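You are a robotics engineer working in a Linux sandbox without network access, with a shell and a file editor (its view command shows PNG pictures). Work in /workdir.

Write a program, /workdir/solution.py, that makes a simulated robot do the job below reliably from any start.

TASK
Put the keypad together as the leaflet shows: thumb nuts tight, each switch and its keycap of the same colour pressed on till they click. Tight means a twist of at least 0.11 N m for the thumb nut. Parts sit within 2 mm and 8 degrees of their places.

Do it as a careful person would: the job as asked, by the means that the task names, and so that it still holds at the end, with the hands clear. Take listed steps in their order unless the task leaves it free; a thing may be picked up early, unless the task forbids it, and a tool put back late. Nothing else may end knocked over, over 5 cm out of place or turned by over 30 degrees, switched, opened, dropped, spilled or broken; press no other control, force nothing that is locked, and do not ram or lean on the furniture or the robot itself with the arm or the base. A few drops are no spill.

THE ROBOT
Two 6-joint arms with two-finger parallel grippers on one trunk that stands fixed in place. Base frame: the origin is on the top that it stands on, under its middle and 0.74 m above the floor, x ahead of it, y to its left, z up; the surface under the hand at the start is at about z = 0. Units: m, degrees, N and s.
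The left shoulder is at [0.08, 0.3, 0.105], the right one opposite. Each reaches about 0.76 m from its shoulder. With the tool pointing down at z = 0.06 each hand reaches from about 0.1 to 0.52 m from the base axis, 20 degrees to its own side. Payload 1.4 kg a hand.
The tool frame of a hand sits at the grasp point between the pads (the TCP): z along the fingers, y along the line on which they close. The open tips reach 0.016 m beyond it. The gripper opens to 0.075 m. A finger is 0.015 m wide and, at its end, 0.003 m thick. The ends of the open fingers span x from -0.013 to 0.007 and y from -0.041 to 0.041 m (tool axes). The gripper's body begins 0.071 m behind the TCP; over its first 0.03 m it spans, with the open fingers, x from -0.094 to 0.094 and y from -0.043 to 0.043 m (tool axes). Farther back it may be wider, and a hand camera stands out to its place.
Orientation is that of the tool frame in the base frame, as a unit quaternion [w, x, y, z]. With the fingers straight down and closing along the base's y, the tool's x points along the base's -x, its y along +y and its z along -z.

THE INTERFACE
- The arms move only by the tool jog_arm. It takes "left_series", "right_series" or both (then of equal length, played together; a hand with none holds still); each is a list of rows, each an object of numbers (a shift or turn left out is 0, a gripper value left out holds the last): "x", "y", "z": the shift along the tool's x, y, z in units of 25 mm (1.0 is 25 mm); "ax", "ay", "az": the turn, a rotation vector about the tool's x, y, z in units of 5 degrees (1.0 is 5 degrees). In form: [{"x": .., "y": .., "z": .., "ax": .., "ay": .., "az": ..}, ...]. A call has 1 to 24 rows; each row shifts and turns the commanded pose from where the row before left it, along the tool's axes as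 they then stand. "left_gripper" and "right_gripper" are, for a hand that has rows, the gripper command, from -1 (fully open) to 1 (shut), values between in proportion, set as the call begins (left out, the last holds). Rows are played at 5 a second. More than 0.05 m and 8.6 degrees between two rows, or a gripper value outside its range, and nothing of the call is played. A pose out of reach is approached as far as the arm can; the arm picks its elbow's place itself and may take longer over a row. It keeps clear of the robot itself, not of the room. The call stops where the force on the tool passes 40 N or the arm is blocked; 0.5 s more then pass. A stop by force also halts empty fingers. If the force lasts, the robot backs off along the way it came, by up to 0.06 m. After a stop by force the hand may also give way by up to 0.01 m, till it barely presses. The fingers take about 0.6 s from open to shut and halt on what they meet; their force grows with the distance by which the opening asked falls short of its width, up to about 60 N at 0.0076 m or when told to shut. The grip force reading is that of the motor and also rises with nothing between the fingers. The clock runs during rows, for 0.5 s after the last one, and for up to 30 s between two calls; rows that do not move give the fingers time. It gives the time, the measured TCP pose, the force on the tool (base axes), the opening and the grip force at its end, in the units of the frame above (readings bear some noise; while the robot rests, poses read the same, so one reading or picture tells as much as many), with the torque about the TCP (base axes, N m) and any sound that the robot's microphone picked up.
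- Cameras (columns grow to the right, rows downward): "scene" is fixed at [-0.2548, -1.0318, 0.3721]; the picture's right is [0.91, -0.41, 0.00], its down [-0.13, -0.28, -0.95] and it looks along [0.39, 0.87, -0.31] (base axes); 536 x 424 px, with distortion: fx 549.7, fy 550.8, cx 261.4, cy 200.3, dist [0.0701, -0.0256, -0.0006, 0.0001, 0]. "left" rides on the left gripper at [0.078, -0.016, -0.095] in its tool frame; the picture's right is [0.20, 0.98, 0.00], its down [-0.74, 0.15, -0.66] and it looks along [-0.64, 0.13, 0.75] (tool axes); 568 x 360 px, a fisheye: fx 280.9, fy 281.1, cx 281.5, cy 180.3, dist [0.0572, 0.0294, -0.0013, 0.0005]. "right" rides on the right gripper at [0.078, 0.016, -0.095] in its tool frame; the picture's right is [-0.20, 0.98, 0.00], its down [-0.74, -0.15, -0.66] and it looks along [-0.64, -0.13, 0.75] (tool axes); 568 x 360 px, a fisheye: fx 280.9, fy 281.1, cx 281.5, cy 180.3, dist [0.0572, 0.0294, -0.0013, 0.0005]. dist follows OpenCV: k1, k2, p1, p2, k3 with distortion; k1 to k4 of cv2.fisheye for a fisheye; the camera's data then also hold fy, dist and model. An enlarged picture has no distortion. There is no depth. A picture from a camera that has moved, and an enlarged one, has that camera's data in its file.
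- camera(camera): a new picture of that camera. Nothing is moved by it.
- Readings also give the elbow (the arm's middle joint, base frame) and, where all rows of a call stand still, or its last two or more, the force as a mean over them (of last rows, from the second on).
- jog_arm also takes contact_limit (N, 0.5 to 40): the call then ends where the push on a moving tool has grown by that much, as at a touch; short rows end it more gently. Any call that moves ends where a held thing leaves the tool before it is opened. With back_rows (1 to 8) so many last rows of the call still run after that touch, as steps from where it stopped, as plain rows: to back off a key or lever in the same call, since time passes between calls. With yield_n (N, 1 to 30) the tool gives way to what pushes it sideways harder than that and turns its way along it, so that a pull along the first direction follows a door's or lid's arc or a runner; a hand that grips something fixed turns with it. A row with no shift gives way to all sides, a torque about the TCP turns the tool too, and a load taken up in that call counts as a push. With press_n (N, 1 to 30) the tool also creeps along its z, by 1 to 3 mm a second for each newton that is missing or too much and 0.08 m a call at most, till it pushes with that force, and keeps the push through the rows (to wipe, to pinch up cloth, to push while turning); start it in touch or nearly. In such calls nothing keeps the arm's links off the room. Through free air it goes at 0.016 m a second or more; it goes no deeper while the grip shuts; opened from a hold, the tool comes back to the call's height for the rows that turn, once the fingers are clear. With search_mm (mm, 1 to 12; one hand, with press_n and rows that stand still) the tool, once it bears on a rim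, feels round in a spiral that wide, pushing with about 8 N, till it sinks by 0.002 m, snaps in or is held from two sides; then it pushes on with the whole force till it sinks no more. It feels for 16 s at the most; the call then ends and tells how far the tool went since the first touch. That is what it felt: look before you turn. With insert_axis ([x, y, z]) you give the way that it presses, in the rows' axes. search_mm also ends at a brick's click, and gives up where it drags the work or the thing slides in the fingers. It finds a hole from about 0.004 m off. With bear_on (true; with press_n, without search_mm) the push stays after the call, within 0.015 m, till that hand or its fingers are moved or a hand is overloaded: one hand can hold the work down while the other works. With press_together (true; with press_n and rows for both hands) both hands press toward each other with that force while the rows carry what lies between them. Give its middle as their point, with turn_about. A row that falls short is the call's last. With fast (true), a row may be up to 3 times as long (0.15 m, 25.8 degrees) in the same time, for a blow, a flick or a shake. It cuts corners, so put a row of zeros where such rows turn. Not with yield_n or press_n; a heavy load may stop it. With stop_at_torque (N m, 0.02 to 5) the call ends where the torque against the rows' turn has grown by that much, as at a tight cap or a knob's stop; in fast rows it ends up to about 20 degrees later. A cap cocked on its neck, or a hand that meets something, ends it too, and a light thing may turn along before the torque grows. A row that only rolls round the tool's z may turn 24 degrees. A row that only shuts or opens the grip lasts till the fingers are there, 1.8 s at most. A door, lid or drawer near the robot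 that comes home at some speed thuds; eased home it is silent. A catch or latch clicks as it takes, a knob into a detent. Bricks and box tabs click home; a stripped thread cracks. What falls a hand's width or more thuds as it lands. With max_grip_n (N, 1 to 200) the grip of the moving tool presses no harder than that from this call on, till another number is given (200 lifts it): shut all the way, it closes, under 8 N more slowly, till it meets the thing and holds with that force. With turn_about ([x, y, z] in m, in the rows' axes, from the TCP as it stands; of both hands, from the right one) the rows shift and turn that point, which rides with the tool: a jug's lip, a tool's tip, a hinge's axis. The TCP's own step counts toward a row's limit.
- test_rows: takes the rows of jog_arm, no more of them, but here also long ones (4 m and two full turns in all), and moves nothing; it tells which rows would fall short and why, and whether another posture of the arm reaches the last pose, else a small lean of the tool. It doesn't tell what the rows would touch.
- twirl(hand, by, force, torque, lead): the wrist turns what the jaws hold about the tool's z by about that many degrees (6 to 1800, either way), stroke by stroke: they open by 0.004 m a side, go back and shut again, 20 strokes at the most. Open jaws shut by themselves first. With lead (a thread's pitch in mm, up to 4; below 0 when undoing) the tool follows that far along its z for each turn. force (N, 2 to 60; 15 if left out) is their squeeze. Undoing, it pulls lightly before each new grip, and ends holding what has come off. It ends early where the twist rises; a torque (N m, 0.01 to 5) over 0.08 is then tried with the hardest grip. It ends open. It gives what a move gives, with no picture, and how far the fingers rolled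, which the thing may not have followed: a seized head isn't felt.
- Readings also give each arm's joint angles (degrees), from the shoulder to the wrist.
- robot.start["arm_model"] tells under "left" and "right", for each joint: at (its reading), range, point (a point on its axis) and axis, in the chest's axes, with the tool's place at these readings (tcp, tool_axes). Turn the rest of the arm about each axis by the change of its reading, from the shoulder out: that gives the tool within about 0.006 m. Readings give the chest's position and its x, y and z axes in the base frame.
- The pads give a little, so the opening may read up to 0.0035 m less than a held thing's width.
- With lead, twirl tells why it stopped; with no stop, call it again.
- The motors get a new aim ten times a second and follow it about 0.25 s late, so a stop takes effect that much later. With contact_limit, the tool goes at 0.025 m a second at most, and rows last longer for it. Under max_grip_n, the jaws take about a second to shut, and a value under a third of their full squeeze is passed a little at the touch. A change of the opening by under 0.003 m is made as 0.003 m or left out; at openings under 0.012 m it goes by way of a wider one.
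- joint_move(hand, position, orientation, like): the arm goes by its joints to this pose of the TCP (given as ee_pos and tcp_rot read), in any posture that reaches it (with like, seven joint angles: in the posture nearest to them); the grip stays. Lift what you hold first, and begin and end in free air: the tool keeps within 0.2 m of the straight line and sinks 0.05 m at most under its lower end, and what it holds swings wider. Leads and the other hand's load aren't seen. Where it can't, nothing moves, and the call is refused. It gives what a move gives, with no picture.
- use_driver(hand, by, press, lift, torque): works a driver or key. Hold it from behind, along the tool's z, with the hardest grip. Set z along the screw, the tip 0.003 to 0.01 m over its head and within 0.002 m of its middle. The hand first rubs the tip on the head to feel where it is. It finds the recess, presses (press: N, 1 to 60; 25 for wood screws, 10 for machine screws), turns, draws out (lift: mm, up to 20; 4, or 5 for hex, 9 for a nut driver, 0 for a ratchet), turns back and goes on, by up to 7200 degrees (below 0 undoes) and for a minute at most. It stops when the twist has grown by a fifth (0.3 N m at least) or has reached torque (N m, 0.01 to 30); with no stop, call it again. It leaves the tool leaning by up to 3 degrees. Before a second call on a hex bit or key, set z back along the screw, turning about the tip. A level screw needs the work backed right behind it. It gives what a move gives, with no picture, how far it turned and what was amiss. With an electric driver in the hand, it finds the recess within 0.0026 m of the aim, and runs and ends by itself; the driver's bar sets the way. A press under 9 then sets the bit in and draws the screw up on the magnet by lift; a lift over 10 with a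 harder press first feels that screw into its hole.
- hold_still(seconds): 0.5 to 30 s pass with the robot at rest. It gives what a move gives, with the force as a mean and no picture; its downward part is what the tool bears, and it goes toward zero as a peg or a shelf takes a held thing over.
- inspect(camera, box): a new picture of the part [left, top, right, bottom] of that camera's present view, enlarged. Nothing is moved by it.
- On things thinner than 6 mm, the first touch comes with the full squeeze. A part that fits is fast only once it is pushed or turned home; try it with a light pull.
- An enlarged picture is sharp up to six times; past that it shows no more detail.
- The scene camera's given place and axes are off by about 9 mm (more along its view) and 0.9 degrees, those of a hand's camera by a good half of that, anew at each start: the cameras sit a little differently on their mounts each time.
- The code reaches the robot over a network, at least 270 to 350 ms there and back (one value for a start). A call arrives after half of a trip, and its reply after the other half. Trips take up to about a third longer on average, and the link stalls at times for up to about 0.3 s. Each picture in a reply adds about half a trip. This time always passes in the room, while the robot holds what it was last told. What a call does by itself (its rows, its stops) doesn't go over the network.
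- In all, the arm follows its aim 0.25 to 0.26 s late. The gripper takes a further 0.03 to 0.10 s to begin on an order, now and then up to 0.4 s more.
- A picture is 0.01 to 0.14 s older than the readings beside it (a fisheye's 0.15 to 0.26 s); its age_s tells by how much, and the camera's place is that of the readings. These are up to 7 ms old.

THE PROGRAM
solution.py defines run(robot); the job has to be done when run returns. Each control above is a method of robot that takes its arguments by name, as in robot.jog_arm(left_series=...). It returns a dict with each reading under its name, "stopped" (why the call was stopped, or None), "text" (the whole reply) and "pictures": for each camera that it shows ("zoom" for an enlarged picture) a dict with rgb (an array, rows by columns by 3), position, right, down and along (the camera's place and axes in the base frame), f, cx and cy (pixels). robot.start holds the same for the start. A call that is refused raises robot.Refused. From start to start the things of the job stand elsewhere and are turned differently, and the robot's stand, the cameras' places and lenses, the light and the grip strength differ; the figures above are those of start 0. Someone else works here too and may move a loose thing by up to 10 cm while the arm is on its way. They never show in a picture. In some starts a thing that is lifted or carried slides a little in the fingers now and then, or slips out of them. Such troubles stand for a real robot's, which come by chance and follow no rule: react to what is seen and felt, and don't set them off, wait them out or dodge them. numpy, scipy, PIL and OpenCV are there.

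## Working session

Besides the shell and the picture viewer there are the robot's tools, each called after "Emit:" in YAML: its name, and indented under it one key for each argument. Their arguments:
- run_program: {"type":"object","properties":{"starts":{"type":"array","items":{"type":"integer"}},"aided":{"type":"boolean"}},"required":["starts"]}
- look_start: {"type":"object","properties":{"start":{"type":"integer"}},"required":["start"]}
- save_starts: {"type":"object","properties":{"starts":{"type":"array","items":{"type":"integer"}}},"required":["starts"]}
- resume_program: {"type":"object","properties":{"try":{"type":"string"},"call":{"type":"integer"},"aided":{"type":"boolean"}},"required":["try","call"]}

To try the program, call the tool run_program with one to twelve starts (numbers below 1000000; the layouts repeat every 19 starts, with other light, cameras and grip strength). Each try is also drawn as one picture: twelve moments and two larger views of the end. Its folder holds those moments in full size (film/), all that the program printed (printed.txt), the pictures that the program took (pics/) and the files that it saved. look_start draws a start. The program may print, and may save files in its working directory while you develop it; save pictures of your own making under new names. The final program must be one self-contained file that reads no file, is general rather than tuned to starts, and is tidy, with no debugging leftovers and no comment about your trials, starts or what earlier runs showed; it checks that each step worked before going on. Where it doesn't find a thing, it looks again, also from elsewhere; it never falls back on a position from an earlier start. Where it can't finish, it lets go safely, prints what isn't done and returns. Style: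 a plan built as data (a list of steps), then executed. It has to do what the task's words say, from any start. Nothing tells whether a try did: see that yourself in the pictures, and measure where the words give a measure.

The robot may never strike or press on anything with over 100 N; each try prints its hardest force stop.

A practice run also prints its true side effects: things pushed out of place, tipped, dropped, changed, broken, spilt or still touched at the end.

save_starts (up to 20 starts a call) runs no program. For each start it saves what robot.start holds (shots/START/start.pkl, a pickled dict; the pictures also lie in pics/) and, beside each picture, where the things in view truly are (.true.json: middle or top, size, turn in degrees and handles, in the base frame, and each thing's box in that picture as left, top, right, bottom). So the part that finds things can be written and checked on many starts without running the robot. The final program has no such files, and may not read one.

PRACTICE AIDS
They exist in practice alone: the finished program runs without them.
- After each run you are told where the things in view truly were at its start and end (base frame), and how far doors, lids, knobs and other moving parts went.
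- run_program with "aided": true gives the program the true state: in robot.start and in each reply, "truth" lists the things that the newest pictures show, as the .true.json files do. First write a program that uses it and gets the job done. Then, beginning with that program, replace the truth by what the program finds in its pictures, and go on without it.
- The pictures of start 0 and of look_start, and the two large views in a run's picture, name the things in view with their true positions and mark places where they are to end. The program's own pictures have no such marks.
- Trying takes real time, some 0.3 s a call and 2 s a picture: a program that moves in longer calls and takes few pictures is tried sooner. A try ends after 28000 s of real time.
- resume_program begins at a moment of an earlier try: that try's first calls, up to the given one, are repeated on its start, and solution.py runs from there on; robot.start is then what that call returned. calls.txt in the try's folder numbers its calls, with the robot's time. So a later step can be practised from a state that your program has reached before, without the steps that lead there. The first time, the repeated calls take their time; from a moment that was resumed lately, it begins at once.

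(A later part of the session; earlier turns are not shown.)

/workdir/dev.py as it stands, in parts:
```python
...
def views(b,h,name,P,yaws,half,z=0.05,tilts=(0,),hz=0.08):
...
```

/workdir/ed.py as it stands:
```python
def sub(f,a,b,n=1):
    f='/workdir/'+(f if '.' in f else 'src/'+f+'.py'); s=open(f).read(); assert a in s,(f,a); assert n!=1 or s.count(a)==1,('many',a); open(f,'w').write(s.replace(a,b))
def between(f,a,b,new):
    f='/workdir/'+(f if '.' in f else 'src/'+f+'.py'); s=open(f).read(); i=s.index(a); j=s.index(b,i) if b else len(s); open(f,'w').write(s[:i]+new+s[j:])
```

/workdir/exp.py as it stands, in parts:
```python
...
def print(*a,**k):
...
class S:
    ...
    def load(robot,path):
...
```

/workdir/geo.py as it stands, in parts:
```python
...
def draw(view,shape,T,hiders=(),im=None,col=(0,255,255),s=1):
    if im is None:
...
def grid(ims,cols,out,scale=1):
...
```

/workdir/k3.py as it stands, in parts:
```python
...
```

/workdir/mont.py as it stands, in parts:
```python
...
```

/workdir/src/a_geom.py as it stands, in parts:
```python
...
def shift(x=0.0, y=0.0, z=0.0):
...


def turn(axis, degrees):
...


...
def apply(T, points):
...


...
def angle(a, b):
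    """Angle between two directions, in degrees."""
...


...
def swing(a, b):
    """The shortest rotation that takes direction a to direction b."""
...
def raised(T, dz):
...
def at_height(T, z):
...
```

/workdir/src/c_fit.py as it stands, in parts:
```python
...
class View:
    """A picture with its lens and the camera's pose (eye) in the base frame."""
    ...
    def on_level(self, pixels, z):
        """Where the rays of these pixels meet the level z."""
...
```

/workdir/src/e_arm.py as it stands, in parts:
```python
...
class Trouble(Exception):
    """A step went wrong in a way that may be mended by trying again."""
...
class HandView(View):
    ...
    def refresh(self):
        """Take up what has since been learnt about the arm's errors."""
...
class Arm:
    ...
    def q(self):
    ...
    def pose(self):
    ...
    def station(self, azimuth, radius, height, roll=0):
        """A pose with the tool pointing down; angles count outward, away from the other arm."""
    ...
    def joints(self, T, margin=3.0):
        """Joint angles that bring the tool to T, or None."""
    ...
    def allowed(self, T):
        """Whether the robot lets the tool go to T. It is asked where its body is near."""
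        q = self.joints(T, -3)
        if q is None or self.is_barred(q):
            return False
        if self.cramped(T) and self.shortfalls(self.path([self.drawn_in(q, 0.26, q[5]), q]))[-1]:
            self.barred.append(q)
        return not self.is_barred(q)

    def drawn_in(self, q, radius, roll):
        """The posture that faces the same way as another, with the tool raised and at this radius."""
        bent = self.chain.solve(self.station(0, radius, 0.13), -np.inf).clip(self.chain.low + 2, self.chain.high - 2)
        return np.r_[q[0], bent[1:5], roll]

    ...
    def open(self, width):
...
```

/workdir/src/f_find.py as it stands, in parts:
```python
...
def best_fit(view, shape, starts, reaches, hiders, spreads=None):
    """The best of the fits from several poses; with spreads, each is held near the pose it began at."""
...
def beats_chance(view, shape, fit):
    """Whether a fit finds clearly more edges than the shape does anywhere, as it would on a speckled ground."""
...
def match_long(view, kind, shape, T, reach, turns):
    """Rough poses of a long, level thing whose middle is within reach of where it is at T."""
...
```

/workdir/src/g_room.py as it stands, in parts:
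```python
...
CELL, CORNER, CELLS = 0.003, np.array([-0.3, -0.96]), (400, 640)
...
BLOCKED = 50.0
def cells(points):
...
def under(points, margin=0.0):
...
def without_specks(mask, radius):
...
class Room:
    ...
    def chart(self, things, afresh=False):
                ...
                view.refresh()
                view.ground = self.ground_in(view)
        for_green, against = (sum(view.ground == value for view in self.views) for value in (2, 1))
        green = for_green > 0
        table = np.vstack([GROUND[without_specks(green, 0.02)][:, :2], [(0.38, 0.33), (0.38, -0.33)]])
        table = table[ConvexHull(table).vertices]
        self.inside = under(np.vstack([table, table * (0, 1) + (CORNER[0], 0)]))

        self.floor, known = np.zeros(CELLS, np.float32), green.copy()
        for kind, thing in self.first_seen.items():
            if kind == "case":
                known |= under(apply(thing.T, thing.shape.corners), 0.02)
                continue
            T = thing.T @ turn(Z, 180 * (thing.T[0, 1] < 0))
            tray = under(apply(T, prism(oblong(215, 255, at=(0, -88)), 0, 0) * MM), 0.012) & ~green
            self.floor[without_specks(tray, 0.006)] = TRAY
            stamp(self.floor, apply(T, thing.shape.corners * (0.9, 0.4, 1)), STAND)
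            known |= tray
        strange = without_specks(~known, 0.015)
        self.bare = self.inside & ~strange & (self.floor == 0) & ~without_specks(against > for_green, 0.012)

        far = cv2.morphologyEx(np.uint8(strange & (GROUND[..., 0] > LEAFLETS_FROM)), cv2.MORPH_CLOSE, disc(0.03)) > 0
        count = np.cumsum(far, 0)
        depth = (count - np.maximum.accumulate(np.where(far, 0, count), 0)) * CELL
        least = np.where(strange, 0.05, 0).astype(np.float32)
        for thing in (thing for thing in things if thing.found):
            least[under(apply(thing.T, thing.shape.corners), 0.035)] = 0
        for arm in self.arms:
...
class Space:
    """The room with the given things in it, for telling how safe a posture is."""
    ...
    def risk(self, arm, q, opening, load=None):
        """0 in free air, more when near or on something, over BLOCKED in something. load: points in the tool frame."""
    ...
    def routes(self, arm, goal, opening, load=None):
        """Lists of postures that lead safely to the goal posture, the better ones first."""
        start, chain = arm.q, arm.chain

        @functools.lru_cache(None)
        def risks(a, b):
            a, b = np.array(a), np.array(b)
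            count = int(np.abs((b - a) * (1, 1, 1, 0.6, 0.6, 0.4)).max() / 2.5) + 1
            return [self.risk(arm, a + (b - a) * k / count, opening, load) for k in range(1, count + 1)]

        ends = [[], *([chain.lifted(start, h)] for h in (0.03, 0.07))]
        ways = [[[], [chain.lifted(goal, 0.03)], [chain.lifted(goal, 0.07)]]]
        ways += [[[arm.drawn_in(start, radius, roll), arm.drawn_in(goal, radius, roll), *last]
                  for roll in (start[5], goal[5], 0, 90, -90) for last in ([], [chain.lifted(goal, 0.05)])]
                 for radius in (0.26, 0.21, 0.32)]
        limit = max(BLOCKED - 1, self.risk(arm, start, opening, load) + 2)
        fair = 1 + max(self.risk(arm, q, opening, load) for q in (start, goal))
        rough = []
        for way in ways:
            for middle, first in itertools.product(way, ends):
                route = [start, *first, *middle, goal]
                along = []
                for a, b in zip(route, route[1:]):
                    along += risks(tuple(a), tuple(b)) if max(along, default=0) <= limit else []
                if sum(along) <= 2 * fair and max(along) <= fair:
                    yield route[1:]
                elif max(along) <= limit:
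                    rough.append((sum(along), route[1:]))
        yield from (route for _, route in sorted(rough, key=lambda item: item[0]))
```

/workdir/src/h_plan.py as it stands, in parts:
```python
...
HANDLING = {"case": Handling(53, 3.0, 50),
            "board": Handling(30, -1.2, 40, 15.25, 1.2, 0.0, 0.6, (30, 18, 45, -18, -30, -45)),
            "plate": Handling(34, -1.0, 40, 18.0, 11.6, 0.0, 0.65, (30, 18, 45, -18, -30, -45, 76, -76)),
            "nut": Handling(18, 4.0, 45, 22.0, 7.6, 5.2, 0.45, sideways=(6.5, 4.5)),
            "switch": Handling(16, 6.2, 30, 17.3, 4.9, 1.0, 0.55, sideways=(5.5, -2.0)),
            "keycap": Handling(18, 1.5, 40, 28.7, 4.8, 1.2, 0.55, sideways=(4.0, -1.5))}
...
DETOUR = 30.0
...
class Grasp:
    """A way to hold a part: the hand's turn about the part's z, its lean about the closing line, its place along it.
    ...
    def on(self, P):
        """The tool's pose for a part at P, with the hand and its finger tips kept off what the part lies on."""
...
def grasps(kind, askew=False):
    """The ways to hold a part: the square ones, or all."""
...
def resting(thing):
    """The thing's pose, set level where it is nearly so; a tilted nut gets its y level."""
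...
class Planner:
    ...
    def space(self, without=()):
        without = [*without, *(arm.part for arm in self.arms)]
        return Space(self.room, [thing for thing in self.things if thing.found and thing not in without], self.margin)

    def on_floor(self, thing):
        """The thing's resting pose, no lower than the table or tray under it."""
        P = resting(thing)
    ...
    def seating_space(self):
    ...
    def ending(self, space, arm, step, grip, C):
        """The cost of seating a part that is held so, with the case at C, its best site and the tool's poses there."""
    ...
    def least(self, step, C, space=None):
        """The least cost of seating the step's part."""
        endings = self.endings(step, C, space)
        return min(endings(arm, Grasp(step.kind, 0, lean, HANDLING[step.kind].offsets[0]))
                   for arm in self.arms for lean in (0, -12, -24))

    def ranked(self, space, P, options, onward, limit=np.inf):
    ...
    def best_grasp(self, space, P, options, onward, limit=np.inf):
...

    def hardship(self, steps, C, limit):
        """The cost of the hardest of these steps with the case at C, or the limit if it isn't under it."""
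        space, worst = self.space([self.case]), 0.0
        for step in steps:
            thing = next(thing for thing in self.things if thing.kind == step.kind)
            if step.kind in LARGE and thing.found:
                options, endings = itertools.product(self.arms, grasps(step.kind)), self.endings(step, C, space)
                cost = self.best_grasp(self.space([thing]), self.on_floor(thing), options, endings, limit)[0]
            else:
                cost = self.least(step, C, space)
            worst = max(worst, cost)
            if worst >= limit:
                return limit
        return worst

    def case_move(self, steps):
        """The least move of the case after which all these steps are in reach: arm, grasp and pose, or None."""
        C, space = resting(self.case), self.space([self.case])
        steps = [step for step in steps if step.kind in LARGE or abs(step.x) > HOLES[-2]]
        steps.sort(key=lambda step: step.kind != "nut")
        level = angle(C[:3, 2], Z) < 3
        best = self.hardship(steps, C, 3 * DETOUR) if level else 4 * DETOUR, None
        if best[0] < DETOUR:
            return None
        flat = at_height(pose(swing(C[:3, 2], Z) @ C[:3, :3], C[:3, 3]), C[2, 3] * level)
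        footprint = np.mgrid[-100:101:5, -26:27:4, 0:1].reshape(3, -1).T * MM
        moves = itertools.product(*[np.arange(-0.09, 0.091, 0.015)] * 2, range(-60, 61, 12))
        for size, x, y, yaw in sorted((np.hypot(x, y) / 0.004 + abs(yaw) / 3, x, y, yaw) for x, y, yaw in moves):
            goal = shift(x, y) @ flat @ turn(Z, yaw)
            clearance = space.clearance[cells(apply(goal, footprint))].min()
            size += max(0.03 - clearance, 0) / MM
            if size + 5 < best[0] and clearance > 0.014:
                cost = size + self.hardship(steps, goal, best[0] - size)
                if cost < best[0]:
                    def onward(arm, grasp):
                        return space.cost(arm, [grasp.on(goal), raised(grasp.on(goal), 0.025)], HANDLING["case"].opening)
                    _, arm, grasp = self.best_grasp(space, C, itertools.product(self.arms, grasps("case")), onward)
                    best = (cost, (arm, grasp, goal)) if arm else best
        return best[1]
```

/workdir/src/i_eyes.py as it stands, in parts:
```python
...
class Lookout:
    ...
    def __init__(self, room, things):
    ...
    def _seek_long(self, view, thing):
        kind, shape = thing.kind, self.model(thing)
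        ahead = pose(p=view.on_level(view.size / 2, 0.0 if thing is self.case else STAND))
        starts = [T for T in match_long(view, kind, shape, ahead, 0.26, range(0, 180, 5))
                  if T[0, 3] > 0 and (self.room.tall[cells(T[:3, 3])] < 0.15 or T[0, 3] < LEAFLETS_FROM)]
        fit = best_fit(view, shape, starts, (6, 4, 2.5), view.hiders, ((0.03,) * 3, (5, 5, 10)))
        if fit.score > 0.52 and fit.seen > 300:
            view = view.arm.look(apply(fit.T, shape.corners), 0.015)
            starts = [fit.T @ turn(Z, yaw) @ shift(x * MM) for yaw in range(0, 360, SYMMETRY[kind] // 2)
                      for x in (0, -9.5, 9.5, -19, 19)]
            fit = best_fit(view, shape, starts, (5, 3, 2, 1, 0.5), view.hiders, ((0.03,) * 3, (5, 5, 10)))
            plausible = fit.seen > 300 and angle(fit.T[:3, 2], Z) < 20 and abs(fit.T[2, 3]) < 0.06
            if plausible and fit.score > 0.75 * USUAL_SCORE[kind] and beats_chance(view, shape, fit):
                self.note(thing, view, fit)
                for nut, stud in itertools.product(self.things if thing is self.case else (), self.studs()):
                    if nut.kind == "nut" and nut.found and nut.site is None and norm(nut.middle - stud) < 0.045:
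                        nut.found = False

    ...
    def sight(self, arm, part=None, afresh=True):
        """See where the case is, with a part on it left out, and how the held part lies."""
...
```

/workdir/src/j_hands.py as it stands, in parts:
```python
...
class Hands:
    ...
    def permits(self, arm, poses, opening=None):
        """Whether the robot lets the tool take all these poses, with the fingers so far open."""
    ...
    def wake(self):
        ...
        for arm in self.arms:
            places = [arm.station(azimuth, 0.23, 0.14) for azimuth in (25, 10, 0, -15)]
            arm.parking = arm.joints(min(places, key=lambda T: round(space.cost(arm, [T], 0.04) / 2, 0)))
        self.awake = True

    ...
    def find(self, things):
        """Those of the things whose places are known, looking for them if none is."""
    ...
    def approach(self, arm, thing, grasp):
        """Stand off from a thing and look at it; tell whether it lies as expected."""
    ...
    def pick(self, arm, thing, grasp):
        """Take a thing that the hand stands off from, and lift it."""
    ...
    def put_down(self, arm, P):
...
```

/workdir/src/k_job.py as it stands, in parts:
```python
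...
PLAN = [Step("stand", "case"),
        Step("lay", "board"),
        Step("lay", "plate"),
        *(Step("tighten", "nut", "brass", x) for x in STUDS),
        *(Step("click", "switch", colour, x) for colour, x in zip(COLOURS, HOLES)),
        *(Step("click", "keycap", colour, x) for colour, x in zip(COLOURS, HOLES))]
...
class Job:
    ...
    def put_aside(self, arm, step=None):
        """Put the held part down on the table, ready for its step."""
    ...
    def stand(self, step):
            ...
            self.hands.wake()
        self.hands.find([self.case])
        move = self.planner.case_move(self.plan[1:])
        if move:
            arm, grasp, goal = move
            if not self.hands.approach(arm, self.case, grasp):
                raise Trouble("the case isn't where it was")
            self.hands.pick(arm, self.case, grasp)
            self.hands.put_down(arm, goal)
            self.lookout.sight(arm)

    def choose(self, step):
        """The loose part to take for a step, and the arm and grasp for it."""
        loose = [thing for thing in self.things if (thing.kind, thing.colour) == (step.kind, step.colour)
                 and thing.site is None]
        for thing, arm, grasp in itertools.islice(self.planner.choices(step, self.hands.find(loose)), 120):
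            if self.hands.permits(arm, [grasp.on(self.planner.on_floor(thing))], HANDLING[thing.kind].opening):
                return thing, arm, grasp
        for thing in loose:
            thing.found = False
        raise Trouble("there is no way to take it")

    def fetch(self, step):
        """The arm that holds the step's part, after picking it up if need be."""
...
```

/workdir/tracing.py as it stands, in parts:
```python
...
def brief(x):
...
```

```bash
cd /workdir && cat > k4.py <<'E'
from tracing import *
import json
job,n=pickle.load(open('runs/043_start9/step1.pkl','rb'))
th=job.things[0]; kind='case'; shape=th.shape; ims=[]
view=job.hands.room.views[2]
for errs in (view.arm.errors.copy(),ERROR_MEAN.copy()):
  view.arm.errors=errs; view.refresh(); view.smoothed={}
  ahead = pose(p=view.on_level(view.size / 2, 0.0))
  st=match_long(view, kind, shape, ahead, 0.26, range(0, 180, 5))
  fit = best_fit(view, shape, st, (6, 4, 2.5), view.hiders, ((0.03,) * 3, (5, 5, 10)))
  print(fit.score,brief(fit.T))
  pic=json.load(open('runs/043_start9/pics/020_zoom.json')); pic['rgb']=cv2.imread('runs/043_start9/pics/020_zoom.png')[:,:,::-1]
  z=copy.copy(view); View.__init__(z,pic,None); z.refresh()
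  # eye of zoom
  print({k:pic[k] for k in pic if k!='rgb'})
  for re in ((5,3,2,1,.5),(8,6,4,3,2,1,.5)):
    starts = [fit.T @ turn(Z, yaw) @ shift(x * MM) for yaw in range(0, 360, SYMMETRY[kind] // 2) for x in (0, -9.5, 9.5, -19, 19)]
    f=best_fit(z, shape, starts, re, z.hiders, ((0.03,) * 3, (5, 5, 10))); print(re,f.score,f.seen,brief(f.T),beats_chance(z,shape,f))
    ims.append(draw(z,shape,f.T,z.hiders))
grid(ims[2:],2,'v/a.png')
E
python k4.py
```

```text
0.6474385891208938 <364 -87 3 h171 t1>
{'position': [0.2574, -0.2849, 0.2479], 'right': [0.1972, 0.9803, -0.0048], 'down': [0.7614, -0.15, 0.6306], 'along': [0.6175, -0.128, -0.7761], 'f': 443.2, 'cx': -147.3, 'cy': 491.8, 'age_s': 0.244}
(5, 3, 2, 1, 0.5) 0.7772742873228533 887.7984235860854 <365 -86 2 h-9 t0> True
(8, 6, 4, 3, 2, 1, 0.5) 0.777362437277353 887.7984235860854 <365 -86 2 h-9 t0> True
0.532194709931379 <355 -102 6 h175 t6>
{'position': [0.2574, -0.2849, 0.2479], 'right': [0.1972, 0.9803, -0.0048], 'down': [0.7614, -0.15, 0.6306], 'along': [0.6175, -0.128, -0.7761], 'f': 443.2, 'cx': -147.3, 'cy': 491.8, 'age_s': 0.244}
(5, 3, 2, 1, 0.5) 0.3874466532353596 852.6176965071787 <354 -106 9 h-3 t6> False
(8, 6, 4, 3, 2, 1, 0.5) 0.7770396921029393 889.7823316320623 <366 -91 -10 h-7 t4> True
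```

View /workdir/v/a.png

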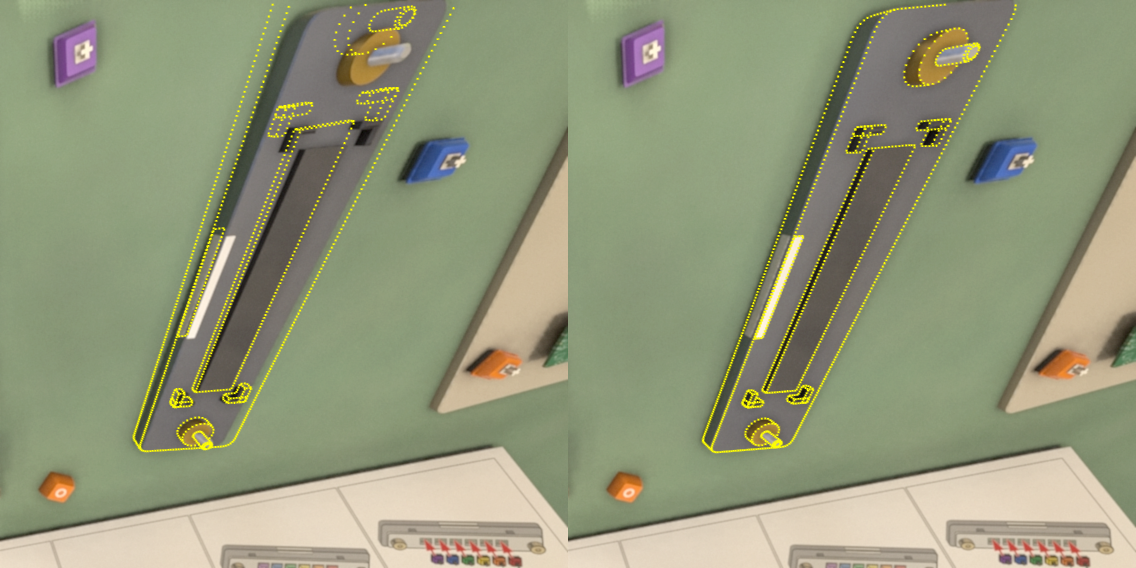

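```bash
cd /workdir && python - <<'E'
from ed import *
sub('src/i_eyes.py',"""        fit = best_fit(view, shape, starts, (6, 4, 2.5), view.hiders, ((0.03,) * 3, (5, 5, 10)))
        if fit.score > 0.52 and""","""        fit = best_fit(view, shape, starts, (10, 8, 6, 4, 2.5), view.hiders, ((0.03,) * 3, (5, 5, 10)))
        if fit.score > 0.48 and""")
sub('src/i_eyes.py',"""(5, 3, 2, 1, 0.5), view.hiders, ((0.03,) * 3, (5, 5, 10)))
            plausible""","""(8, 6, 4, 3, 2, 1, 0.5), view.hiders, ((0.03,) * 3, (5, 5, 10)))
            plausible""")
E
sed -i 's/best_fit(view, shape, st, (6, 4, 2.5)/best_fit(view, shape, st, (10, 8, 6, 4, 2.5)/' k3.py; python k3.py runs/043_start9/step1.pkl 0 | cut -c1-75
cat > c1.py <<'E'
from tracing import *
import time
for f in sys.argv[1:]:
    job,n=pickle.load(open(f'runs/{f}/step1.pkl','rb')); p=job.planner; C=resting(job.case); space=p.space([job.case])
    print('==',f,brief(C),[a.errors[3:6].round(1) for a in job.hands.arms])
    steps=[s for s in PLAN[1:] if s.kind in LARGE or abs(s.x)>HOLES[-2]]
    print([('%s %d'%(s.kind,s.x),round(p.hardship([s],C,900),1)) for s in steps])
    footprint = np.mgrid[-100:101:5, -26:27:4, 0:1].reshape(3, -1).T * MM
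    print('clear here',space.clearance[cells(apply(C,footprint))].min())
    t=time.time(); r=p.case_move(PLAN[1:]); print(brief(r),'%.1fs'%(time.time()-t))
E
python c1.py 043_start8 043_start11 043_start14; python mont.py v/a.png 3 1 runs/043_start{8,11,14}/chart.png
```

```text
left vis 0 d 0.42 ahead 0.43 best 0.33 n929 off 255 true 0.00 [232, 253, 23
right vis 479 d 0.29 ahead 0.26 best 0.67 n483 off 6 true 0.85 [262, 249, 4
right vis 714 d 0.33 ahead 0.25 best 0.65 n711 off 6 true 0.83 [5, 47, 37, 
left vis 31 d 0.52 ahead 0.25 best 0.37 n637 off 255 true 0.78 [305, 336, 2
right vis 801 d 0.61 ahead 0.46 best 0.39 n837 off 214 true 0.69 [239, 215,
left vis 716 d 0.41 ahead 0.33 best 0.38 n839 off 247 true 0.85 [244, 244, 
right vis 142 d 0.38 ahead 0.08 best 0.41 n729 off 254 true 0.85 [245, 258,
left vis 0 d 0.45 ahead 0.60 best 0.24 n862 off 588 true 0.00 [651, 490, 56
right vis 0 d 0.49 ahead 0.60 best 0.24 n707 off 582 true 0.00 [567, 570, 5
right vis 0 d 0.52 ahead 0.58 best 0.35 n550 off 527 true 0.00 [576, 559, 5
left vis 914 d 0.40 ahead 0.17 best 0.50 n918 off 17 true 0.28 [360, 46, 32
right vis 436 d 0.42 ahead 0.21 best 0.46 n612 off 282 true 0.74 [322, 251,
left vis 0 d 0.49 ahead 0.53 best 0.40 n932 off 301 true 0.00 [650, 647, 31
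right vis 927 d 0.33 ahead 0.15 best 0.66 n930 off 3 true 0.79 [34, 17, 10,
== 043_start8 <399 -22 1 h-17 t0> [array([ 4.5, -1.6, -1.4]), array([-0.4,  0.5, -2.9])]
[('board 0', np.float64(5.3)), ('plate 0', np.float64(4.9)), ('nut -86', np.float64(4.7)), ('nut 86', 900), ('switch -47', np.float64(9.4)), ('switch 47', np.float64(21.4)), ('keycap -47', np.float64(9.4)), ('keycap 47', np.float64(21.8))]
clear here 0.0
None 0.2s
== 043_start11 <385 189 -0 h-180 t0> [array([-2.9, -0.6,  0.4]), array([ 3.7,  1. , -2.6])]
[('board 0', np.float64(0.8)), ('plate 0', np.float64(7.0)), ('nut -86', 900), ('nut 86', np.float64(2.1)), ('switch -47', np.float64(4.0)), ('switch 47', np.float64(1.1)), ('keycap -47', np.float64(4.3)), ('keycap 47', np.float64(1.1))]
clear here 0.0
None 0.1s
== 043_start14 <232 -230 -0 h-8 t0> [array([4. , 0.8, 1.7]), array([-0.9, -1.6,  2. ])]
[('board 0', 900), ('plate 0', np.float64(1.5)), ('nut -86', 900), ('nut 86', np.float64(1.6)), ('switch -47', np.float64(1.2)), ('switch 47', 0.0), ('keycap -47', np.float64(1.2)), ('keycap 47', 0.0)]
clear here 0.0
None 0.1s
```

View /workdir/v/a.png

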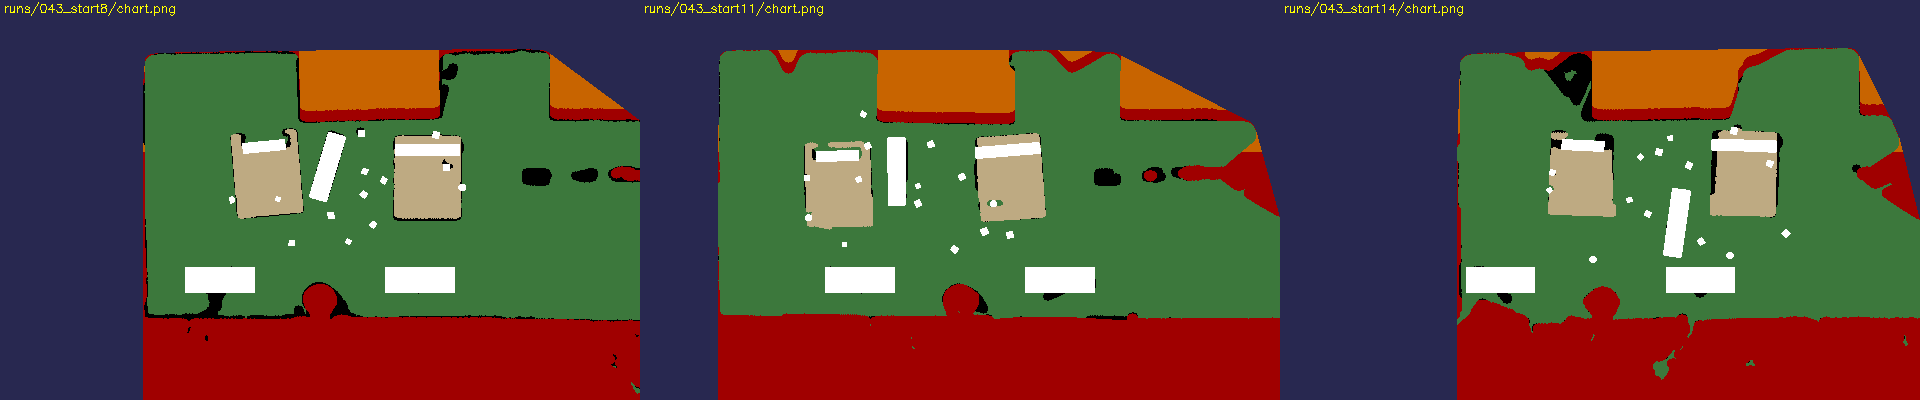

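```bash
cd /workdir && python - <<'E'
from ed import *
sub('src/g_room.py',"""        self.floor, known = np.zeros(CELLS, np.float32), green.copy()
""","""        self.floor, known = np.zeros(CELLS, np.float32), green.copy()
        covered = without_specks(against > for_green, 0.012)
""")
sub('src/g_room.py',"""                known |= under(apply(thing.T, thing.shape.corners), 0.02)
                continue
""","""                beneath = under(apply(thing.T, thing.shape.corners), 0.02)
                known, covered = known | beneath, covered & ~beneath
                continue
""")
sub('src/g_room.py',"""(self.floor == 0) & ~without_specks(against > for_green, 0.012)""","""(self.floor == 0) & ~covered""")
E
sed -i 's/p=job.planner; C=/p=job.planner; job.hands.room.chart(job.things); C=/' c1.py; python c1.py 043_start8 043_start11 043_start14; sed -n 1,92p runs/043_start10/log.txt | grep -v "rec hue\|open\|note(.*switch\|note(.*keycap" | cut -c1-120; cat src/d_chain.py
```

```text
== 043_start8 <399 -22 1 h-17 t0> [array([ 4.5, -1.6, -1.4]), array([-0.4,  0.5, -2.9])]
[('board 0', np.float64(5.3)), ('plate 0', np.float64(4.9)), ('nut -86', np.float64(4.7)), ('nut 86', 900), ('switch -47', np.float64(9.4)), ('switch 47', np.float64(21.4)), ('keycap -47', np.float64(9.4)), ('keycap 47', np.float64(21.8))]
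clear here 0.0227721
[L g(0,-12,0) <384 -52 1 h-41 t0>] 5.5s
== 043_start11 <385 189 -0 h-180 t0> [array([-2.9, -0.6,  0.4]), array([ 3.7,  1. , -2.6])]
[('board 0', np.float64(0.8)), ('plate 0', np.float64(7.0)), ('nut -86', 900), ('nut 86', np.float64(2.1)), ('switch -47', np.float64(4.0)), ('switch 47', np.float64(1.1)), ('keycap -47', np.float64(4.3)), ('keycap 47', np.float64(1.1))]
clear here 0.027
[L g(180,0,0) <370 204 -0 h-180 t0>] 0.9s
== 043_start14 <232 -230 -0 h-8 t0> [array([4. , 0.8, 1.7]), array([-0.9, -1.6,  2. ])]
[('board 0', 900), ('plate 0', np.float64(1.5)), ('nut -86', 900), ('nut 86', np.float64(1.6)), ('switch -47', np.float64(1.2)), ('switch 47', 0.0), ('keycap -47', np.float64(1.2)), ('keycap 47', 0.0)]
clear here 0.033
[R g(0,0,0) <232 -215 -0 h-20 t0>] 6.2s
=== STEP 0 stand the case call 0 t 0 real 0
3 travel(L <300 300 140 h180 t0>) -> None  
6 find_mount(L) -> None (True, array([-0.73,  3.23, -0.06,  0.28,  0.2 , -0.28])) 
9 travel(R <300 -300 140 h180 t0>) -> None  
12 find_mount(R) -> None (True, array([ 1.47,  2.16, -1.22,  0.4 , -0.13, -0.44])) 
12 search([case board plate brass nut])
  16 travel(L <330 300 150 h180 t0>) -> None  
  16 scan(L)
    19 note(brass nut . 0.73) -> None <313 147 4 h-158 t7> 
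    = (14, array([-1.,  0.,  0.]))
  26 travel(R <330 -300 150 h180 t0>) -> None  
  26 scan(R)
    28 note(plate . 0.84) -> None <405 -161 14 h88 t0> 
    29 note(brass nut . 0.94) -> None <317 -317 3 h-109 t1> 
    = (12, array([-6.1, -0.3, -0. ]))
  34 travel(L <321 370 150 h105 t0>) -> None  
  34 scan(L)
    = (7, array([-1.,  0.,  0.]))
  47 travel(R <390 -300 110 h90 t0>) -> None  
  47 scan(R)
    = (6, array([-6.1, -0.3, -0. ]))
  52 travel(R <225 -586 110 h120 t0>) -> None  
  52 scan(R)
    = (6, array([-6.1, -0.3, -0. ]))
  58 travel(R <225 -586 110 h30 t0>) -> None  
  58 scan(R)
    = (6, array([-6.1, -0.3, -0. ]))
  64 travel(L <195 66 150 h120 t0>) -> None  
  64 scan(L)
    66 note(case . 0.85) -> None <309 73 -0 h-86 t0> 
    = (3, array([2. , 1.9, 0.2]))
  72 travel(L <195 66 150 h30 t0>) -> None  
  72 scan(L)
    = (3, array([2. , 1.9, 0.2]))
  77 travel(L <251 491 150 h-45 t0>) -> None  
  77 scan(L)
    = (2, array([2. , 1.9, 0.2]))
  82 travel(L <251 491 150 h-135 t0>) -> None  
  82 scan(L)
    = (2, array([2. , 1.9, 0.2]))
  88 travel(R <390 -300 110 h-90 t0>) -> None  
  88 scan(R)
    = (2, array([-6.2, -0.3,  1.3]))
  95 travel(L <379 385 110 h-75 t0>) -> None  
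  95 scan(L)
    97 note(brass nut . 0.89) -> None <240 367 3 h74 t1> 
    = (1, array([ 2. ,  1.9, -1.2]))
  102 travel(R <146 -619 110 h105 t0>) -> None  
  102 scan(R)
    = (1, array([-6.2, -0.2,  1.4]))
  109 travel(L <330 300 150 h90 t0>) -> None  
  109 scan(L)
    111 note(board . 0.89) -> None <405 321 14 h-94 t0> 
    = (0, array([ 2.2,  1.9, -1.1]))
PRINT stand the case: unsupported operand type(s) for -: 'NoneType' and 'float'
Traceback (most recent call last):


# ---------------------------------------------------------------- kinematics

JOINTS = [0, 1, 3, 4, 5, 6]


class Chain:
    """One arm's joints: base, shoulder, elbow, wrist pitch, wrist lean and roll, in degrees."""

    def __init__(self, model, chest):
        self.at = np.array(model["at"])[JOINTS]
        self.low, self.high = np.array(model["range"])[JOINTS].T
        self.points = np.array(model["point"])[JOINTS] + chest
        self.axes = unit(np.array(model["axis"])[JOINTS])
        self.tool = pose(Rotation.from_matrix(np.transpose(model["tool_axes"])).as_matrix(),
                         np.add(model["tcp"], chest))
        self.foot = self.points[0] * (1, 1, 0)
        wrist = self.points[5] + self.axes[5] * ((self.points[4] - self.points[5]) @ self.axes[5])
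        self.wrist = apply(inv(self.tool), wrist)
        self.shoulder = norm(self.points[1, :2] - self.foot[:2]), self.points[1, 2]
        self.links = np.linalg.norm(np.diff(np.vstack([self.points[1:4], wrist]), axis=0), axis=1)
        outward = unit((wrist - self.foot) * (1, 1, 0))
        self.signs = np.sign([self.axes[0] @ Z, 1, 1, 1, self.axes[4] @ outward,
                              self.axes[5] @ self.tool[:3, 2]])
        self.zero = self._bends(self.tool)

    def frames(self, q):
        """The tool's pose, and the joints' points and axes."""
        R, t, points, axes = np.eye(3), np.zeros(3), [], []
        for point, axis, change in zip(self.points, self.axes, (q - self.at) * DEG):
            points.append(R @ point + t)
            axes.append(R @ axis)
            step = rot(axes[-1] * change)
            R, t = step @ R, step @ (t - points[-1]) + points[-1]
        return pose(R, t) @ self.tool, np.array(points), np.array(axes)

    def forward(self, q):
        return self.frames(q)[0]

    def _bends(self, T):
        wrist = apply(T, self.wrist) - self.foot
        base = np.arctan2(wrist[1], wrist[0])
        x, _, z = (rot(-base * Z) @ T[:3, :3]).T
        pitch = np.arctan2(-z[0], -z[2])
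        upper, fore, hand = self.links
        ahead = np.hypot(*wrist[:2]) + hand * np.sin(pitch) - self.shoulder[0]
        up = wrist[2] + hand * np.cos(pitch) - self.shoulder[1]
        span = np.hypot(ahead, up)
        if not abs(upper - fore) < span < upper + fore:
            return None
        elbow = np.pi - np.arccos((upper ** 2 + fore ** 2 - span ** 2) / (2 * upper * fore))
        shoulder = np.arctan2(ahead, up) - np.arctan2(fore * np.sin(elbow), upper + fore * np.cos(elbow))
        back = rot(pitch * Y) @ -X
        roll = np.arctan2(np.cross(back, x) @ z, back @ x)
        return np.array([base, shoulder, elbow, pitch - shoulder - elbow, np.arcsin(z[1]), roll]) / DEG

    def solve(self, T, margin=0.0):
        """Joint angles for a tool pose, or None where they would not keep the margin to their stops."""
        bends = self._bends(T)
        if bends is None:
            return None
        middle = (self.low + self.high) / 2
        q = middle + wrap(self.at + self.signs * (bends - self.zero) - middle)
        return q if self.slack(q) >= margin else None

    def slack(self, q):
        return min((q - self.low).min(), (self.high - q).min())

    def lifted(self, q, height):
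        """The posture swung up at the shoulder till the tool is about this much higher."""
        reach = max(norm((self.forward(q)[:3, 3] - self.foot)[:2]), 0.2)
        return q - np.eye(6)[1] * self.signs[1] * height / reach / DEG
```

```bash
cd /workdir && python - <<'E'
from ed import *
between('src/h_plan.py',"    def hardship(self",None,'''    def hardship(self, steps, C, limit):
        """The cost of the hardest small and the hardest large part with the case at C, up to a limit."""
        space, worst = self.space([self.case]), [0.0, 0.0]
        for step in steps:
            thing, large = next(thing for thing in self.things if thing.kind == step.kind), step.kind in LARGE
            cost = self.least(step, C, space)
            if large and thing.found and cost < limit:
                options, endings = itertools.product(self.arms, grasps(step.kind)), self.endings(step, C, space)
                cost = self.best_grasp(self.space([thing]), self.on_floor(thing), options, endings, cost + DETOUR)[0]
            worst[large] = max(worst[large], cost)
            if sum(worst) >= limit:
                return limit
        return sum(worst)

    def case_moves(self, space):
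        """Free places near the case's own, each with the cost of moving it there; the cheapest first."""
        C, found = resting(self.case), []
        flat = at_height(pose(swing(C[:3, 2], Z) @ C[:3, :3], C[:3, 3]), C[2, 3] * (angle(C[:3, 2], Z) < 3))
        footprint = np.mgrid[-100:101:5, -26:27:4, 0:1].reshape(3, -1).T * MM
        for x, y, yaw in itertools.product(*[np.arange(-90, 91, 15)] * 2, range(-60, 61, 12)):
            goal = shift(x * MM, y * MM) @ flat @ turn(Z, yaw)
            clearance = space.clearance[cells(apply(goal, footprint))].min() / MM
            size = np.hypot(x, y) / 4 + abs(yaw) / 3 + DETOUR * (np.hypot(x, y) > 45 or abs(yaw) > 25)
            if clearance > 9:
                found.append((size + (max(30 - clearance, 0) / 4) ** 2, goal))
        return sorted(found, key=cost_of)

    def case_move(self, steps):
        """The least move of the case that brings these steps well within reach: arm, grasp and pose, or None."""
        C, space = resting(self.case), self.space([self.case])
        steps = [step for step in steps if step is steps[0] or step.kind in LARGE or abs(step.x) > HOLES[-2]]
        steps.sort(key=lambda step: step.kind != "nut")
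        small = [step for step in steps if step.kind in SMALL]
        best = self.hardship(steps, C, 6 * DETOUR) if angle(C[:3, 2], Z) < 3 else 6 * DETOUR, None
        for size, goal in self.case_moves(space) if best[0] > 1.3 * DETOUR else ():
            if size + 10 > best[0]:
                break
            cost = size + self.hardship(steps, goal, best[0] - size)
            if cost < best[0] and any(self.hardship(small, shift(x * MM, y * MM) @ goal, BLOCKED) == BLOCKED
                                      for x, y in ((7, 0), (-7, 0), (0, 7), (0, -7))):
                cost += DETOUR / 2
            if cost < best[0]:
                def onward(arm, grasp):
                    return space.cost(arm, [grasp.on(goal), raised(grasp.on(goal), 0.025)], HANDLING["case"].opening)
                _, arm, grasp = self.best_grasp(space, C, itertools.product(self.arms, grasps("case")), onward)
                best = (cost, (arm, grasp, goal)) if arm else best
        return best[1]
''')
sub('src/h_plan.py',"""        without = [*without, *(arm.part for arm in self.arms)]
        return Space(self.room, [thing for thing in self.things if thing.found and thing not in without], self.margin)
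""","""        without = [*without, *(arm.part for arm in self.arms)]
        if self.case in without:
            without += [thing for thing in self.things if thing.site is not None]
        return Space(self.room, [thing for thing in self.things if thing.found and thing not in without], self.margin)
""")
sub('src/e_arm.py',"""    def drawn_in(self, q, radius, roll):
        \"\"\"The posture that faces the same way as another, with the tool raised and at this radius.\"\"\"""","""    def drawn_in(self, base, radius, roll):
        \"\"\"The posture with these angles of the base and the roll that has the tool raised and at this radius.\"\"\"""")
sub('src/e_arm.py',"np.r_[q[0], bent[1:5], roll]","np.r_[base, bent[1:5], roll]")
sub('src/e_arm.py',"self.drawn_in(q, 0.26, q[5])","self.drawn_in(q[0], 0.26, q[5])")
sub('src/g_room.py',"arm.drawn_in(start, radius, roll), arm.drawn_in(goal, radius, roll)","arm.drawn_in(start[0], radius, roll), arm.drawn_in(goal[0], radius, roll)")
sub('src/j_hands.py',"""            places = [arm.station(azimuth, 0.23, 0.14) for azimuth in (25, 10, 0, -15)]
            arm.parking = arm.joints(min(places, key=lambda T: round(space.cost(arm, [T], 0.04) / 2, 0)))
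""","""            postures = [arm.drawn_in(arm.side * azimuth, 0.23, 0) for azimuth in (25, 10, 0, -15)]
            arm.parking = min(postures, key=lambda q: round(space.risk(arm, q, 0.04) / 2))
""")
sub('src/k_job.py',"""        self.hands.find([self.case])
        move = self.planner.case_move(self.plan[1:])
        if move:
            arm, grasp, goal = move
            if not self.hands.approach(arm, self.case, grasp):
                raise Trouble("the case isn't where it was")
            self.hands.pick(arm, self.case, grasp)
            self.hands.put_down(arm, goal)
            self.lookout.sight(arm)
""","""        self.hands.find([self.case])
        self.move_case(self.plan[self.plan.index(step) + 1:])

    def move_case(self, steps):
        \"\"\"Set the case where these steps are better in reach, if there is such a place; tell whether there is.\"\"\"
        for arm in self.hands.arms:
            if arm.part:
                self.put_aside(arm)
        move = self.planner.case_move(steps)
        if move:
            arm, grasp, goal = move
            poses = [grasp.on(resting(self.case)), grasp.on(goal)]
            if not self.hands.permits(arm, poses, HANDLING["case"].opening):
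                raise Trouble("the case can't be held that way")
            if not self.hands.approach(arm, self.case, grasp):
                raise Trouble("the case isn't where it was")
            self.hands.pick(arm, self.case, grasp)
            self.hands.put_down(arm, goal)
            self.lookout.sight(arm)
        return bool(move)
""")
sub('src/k_job.py',"""            self.hands.find([self.case])
            arm = self.fetch(step)
            cost, site, poses = self.planner.ending(self.planner.seating_space(), arm, step, arm.grip, self.case.T)
            if site is None or (cost > DETOUR and relays < 2 and cost > DETOUR + self.planner.least(step, self.case.T)):
""","""            self.hands.find([self.case])
            least = self.planner.least(step, self.case.T)
            if least == np.inf:
                if not self.move_case(self.plan[self.plan.index(step):]):
                    raise Trouble("its seat is out of reach")
                continue
            arm = self.fetch(step)
            cost, site, poses = self.planner.ending(self.planner.seating_space(), arm, step, arm.grip, self.case.T)
            if site is None or (relays < 2 and cost > DETOUR + least):
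""")
E
cat > c2.py <<'E'
from tracing import *
import time,glob
for s in range(19):
    fs=sorted(f for f in glob.glob(f'runs/0[34]*_start{s}/step1.pkl'))
    if not fs: continue
    try: job,n=pickle.load(open(fs[-1],'rb'))
    except Exception as e: print(s,'noload'); continue
    p=job.planner; [setattr(a,'barred',[]) for a in job.hands.arms]; job.hands.room.chart(job.things); C=resting(job.case)
    steps=[s for s in PLAN[1:] if s.kind in LARGE or abs(s.x)>HOLES[-2]]
    t=time.time(); r=p.case_move(PLAN[1:]); t=time.time()-t
    print(fs[-1][5:16],brief(C),[round(float(p.hardship([s],C,999))) for s in steps],brief(r),[round(float(p.hardship([s],r[2],999))) for s in steps] if r else '','%.1fs'%t,[a.chain.signs[0] for a in job.hands.arms] if s==0 else '')
E
python c2.py
```

```text
038_start0/ <332 -189 -0 h-71 t0> [3, 1, 0, 3, 0, 0, 0, 0] None  0.3s [np.float64(-1.0), np.float64(1.0)]
043_start1/ <252 -77 -1 h178 t0> [999, 1, 3, 0, 0, 1, 0, 1] [R g(180,0,0) <252 -77 -1 h166 t0>] [4, 1, 3, 0, 0, 0, 0, 0] 1.4s 
038_start2/ <304 72 -1 h-90 t0> [1, 4, 0, 5, 1, 1, 1, 1] None  0.3s 
038_start3/ <222 153 -1 h2 t0> [1, 3, 8, 0, 1, 0, 1, 0] None  0.3s 
038_start4/ <427 213 -0 h78 t0> [2, 5, 7, 3, 3, 2, 3, 2] None  0.4s 
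038_start5/ <359 214 -1 h-94 t0> [2, 6, 0, 3, 0, 0, 0, 0] None  0.5s 
038_start6/ <357 244 -1 h-92 t0> [2, 6, 0, 3, 0, 0, 0, 0] None  0.4s 
038_start7/ <355 -176 -1 h-83 t0> [5, 1, 0, 3, 0, 0, 0, 0] None  0.3s 
043_start8/ <399 -22 1 h-17 t0> [5, 5, 5, 999, 9, 21, 9, 22] [L g(0,-12,0) <384 -52 1 h-41 t0>] [6, 3, 5, 17, 5, 9, 5, 10] 4.9s 
043_start9/ <368 -88 -0 h-9 t0> [10, 1, 0, 18, 1, 7, 1, 7] None  0.3s 
043_start11 <385 189 -0 h-180 t0> [999, 7, 999, 2, 4, 1, 4, 1] [L g(180,0,0) <415 129 -0 h-120 t0>] [3, 10, 8, 8, 5, 4, 6, 4] 6.4s 
043_start12 <330 224 0 h178 t0> [999, 3, 2, 2, 0, 1, 0, 1] None  4.7s 
043_start13 <349 39 -0 h-89 t0> [4, 7, 0, 6, 2, 10, 2, 10] None  0.4s 
043_start14 <232 -230 -0 h-8 t0> [30, 2, 999, 2, 1, 0, 1, 0] [R g(0,0,0) <232 -215 -0 h-32 t0>] [17, 2, 7, 2, 0, 0, 0, 0] 11.7s 
043_start15 <104 80 -1 h97 t0> [1, 1, 11, 15, 0, 8, 0, 7] None  0.3s 
043_start16 <290 73 -0 h117 t0> [1, 7, 8, 1, 1, 1, 1, 1] None  0.4s 
043_start17 <347 212 -0 h-93 t0> [1, 8, 0, 3, 0, 0, 0, 0] None  0.4s 
043_start18 <343 -82 -0 h-91 t0> [7, 1, 8, 3, 3, 1, 3, 1] None  0.3s 
```

```bash
cd /workdir && python - <<'E'
from ed import *
sub('src/h_plan.py',"""        endings = self.endings(step, C, space)
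        return min(endings(arm, Grasp(step.kind, 0, lean, HANDLING[step.kind].offsets[0]))
                   for arm in self.arms for lean in (0, -12, -24))
""","""        endings = self.endings(step, C, space)
        ways = itertools.product((0, 180), range(-24, 13, 12), HANDLING[step.kind].offsets[::4])
        return min(endings(arm, Grasp(step.kind, *way)) for way in ways for arm in self.arms)
""")
sub('src/j_hands.py',"""arm.drawn_in(arm.side * azimuth, 0.23, 0) for azimuth in (25, 10, 0, -15)]""","""arm.drawn_in(base, 0.23, 0) for base in (-25, -10, 0, 15)]""")
E
python c2.py | cut -c1-170
```

```text
038_start0/ <332 -189 -0 h-71 t0> [3, 1, 0, 3, 0, 0, 0, 0] None  0.4s [np.float64(-1.0), np.float64(1.0)]
043_start1/ <252 -77 -1 h178 t0> [4, 1, 3, 0, 0, 1, 0, 1] None  0.5s 
038_start2/ <304 72 -1 h-90 t0> [1, 4, 0, 5, 1, 1, 1, 1] None  0.4s 
038_start3/ <222 153 -1 h2 t0> [1, 3, 8, 0, 1, 0, 1, 0] None  0.4s 
038_start4/ <427 213 -0 h78 t0> [2, 5, 7, 3, 3, 2, 3, 2] None  0.5s 
038_start5/ <359 214 -1 h-94 t0> [2, 6, 0, 3, 0, 0, 0, 0] None  0.6s 
038_start6/ <357 244 -1 h-92 t0> [2, 6, 0, 3, 0, 0, 0, 0] None  0.5s 
038_start7/ <355 -176 -1 h-83 t0> [5, 1, 0, 3, 0, 0, 0, 0] None  0.4s 
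043_start8/ <399 -22 1 h-17 t0> [5, 5, 5, 999, 9, 21, 9, 22] [L g(0,-12,0) <384 -52 1 h-41 t0>] [6, 3, 5, 17, 5, 9, 5, 10] 5.2s 
043_start9/ <368 -88 -0 h-9 t0> [10, 1, 0, 18, 1, 7, 1, 7] None  0.3s 
043_start11 <385 189 -0 h-180 t0> [1, 7, 999, 2, 4, 1, 4, 1] [L g(180,0,0) <355 204 -0 h-180 t0>] [1, 7, 5, 2, 0, 1, 0, 1] 2.9s 
043_start12 <330 224 0 h178 t0> [4, 3, 2, 2, 0, 1, 0, 1] None  0.4s 
043_start13 <349 39 -0 h-89 t0> [4, 7, 0, 6, 2, 10, 2, 10] None  0.4s 
043_start14 <232 -230 -0 h-8 t0> [30, 2, 999, 2, 1, 0, 1, 0] [R g(0,0,0) <232 -215 -0 h-32 t0>] [17, 2, 7, 2, 0, 0, 0, 0] 13.2s 
043_start15 <104 80 -1 h97 t0> [1, 1, 11, 15, 0, 2, 0, 2] None  0.3s 
043_start16 <290 73 -0 h117 t0> [1, 7, 8, 1, 1, 1, 1, 1] None  0.5s 
043_start17 <347 212 -0 h-93 t0> [1, 8, 0, 3, 0, 0, 0, 0] None  0.4s 
043_start18 <343 -82 -0 h-91 t0> [7, 1, 8, 3, 3, 1, 3, 1] None  0.3s 
```

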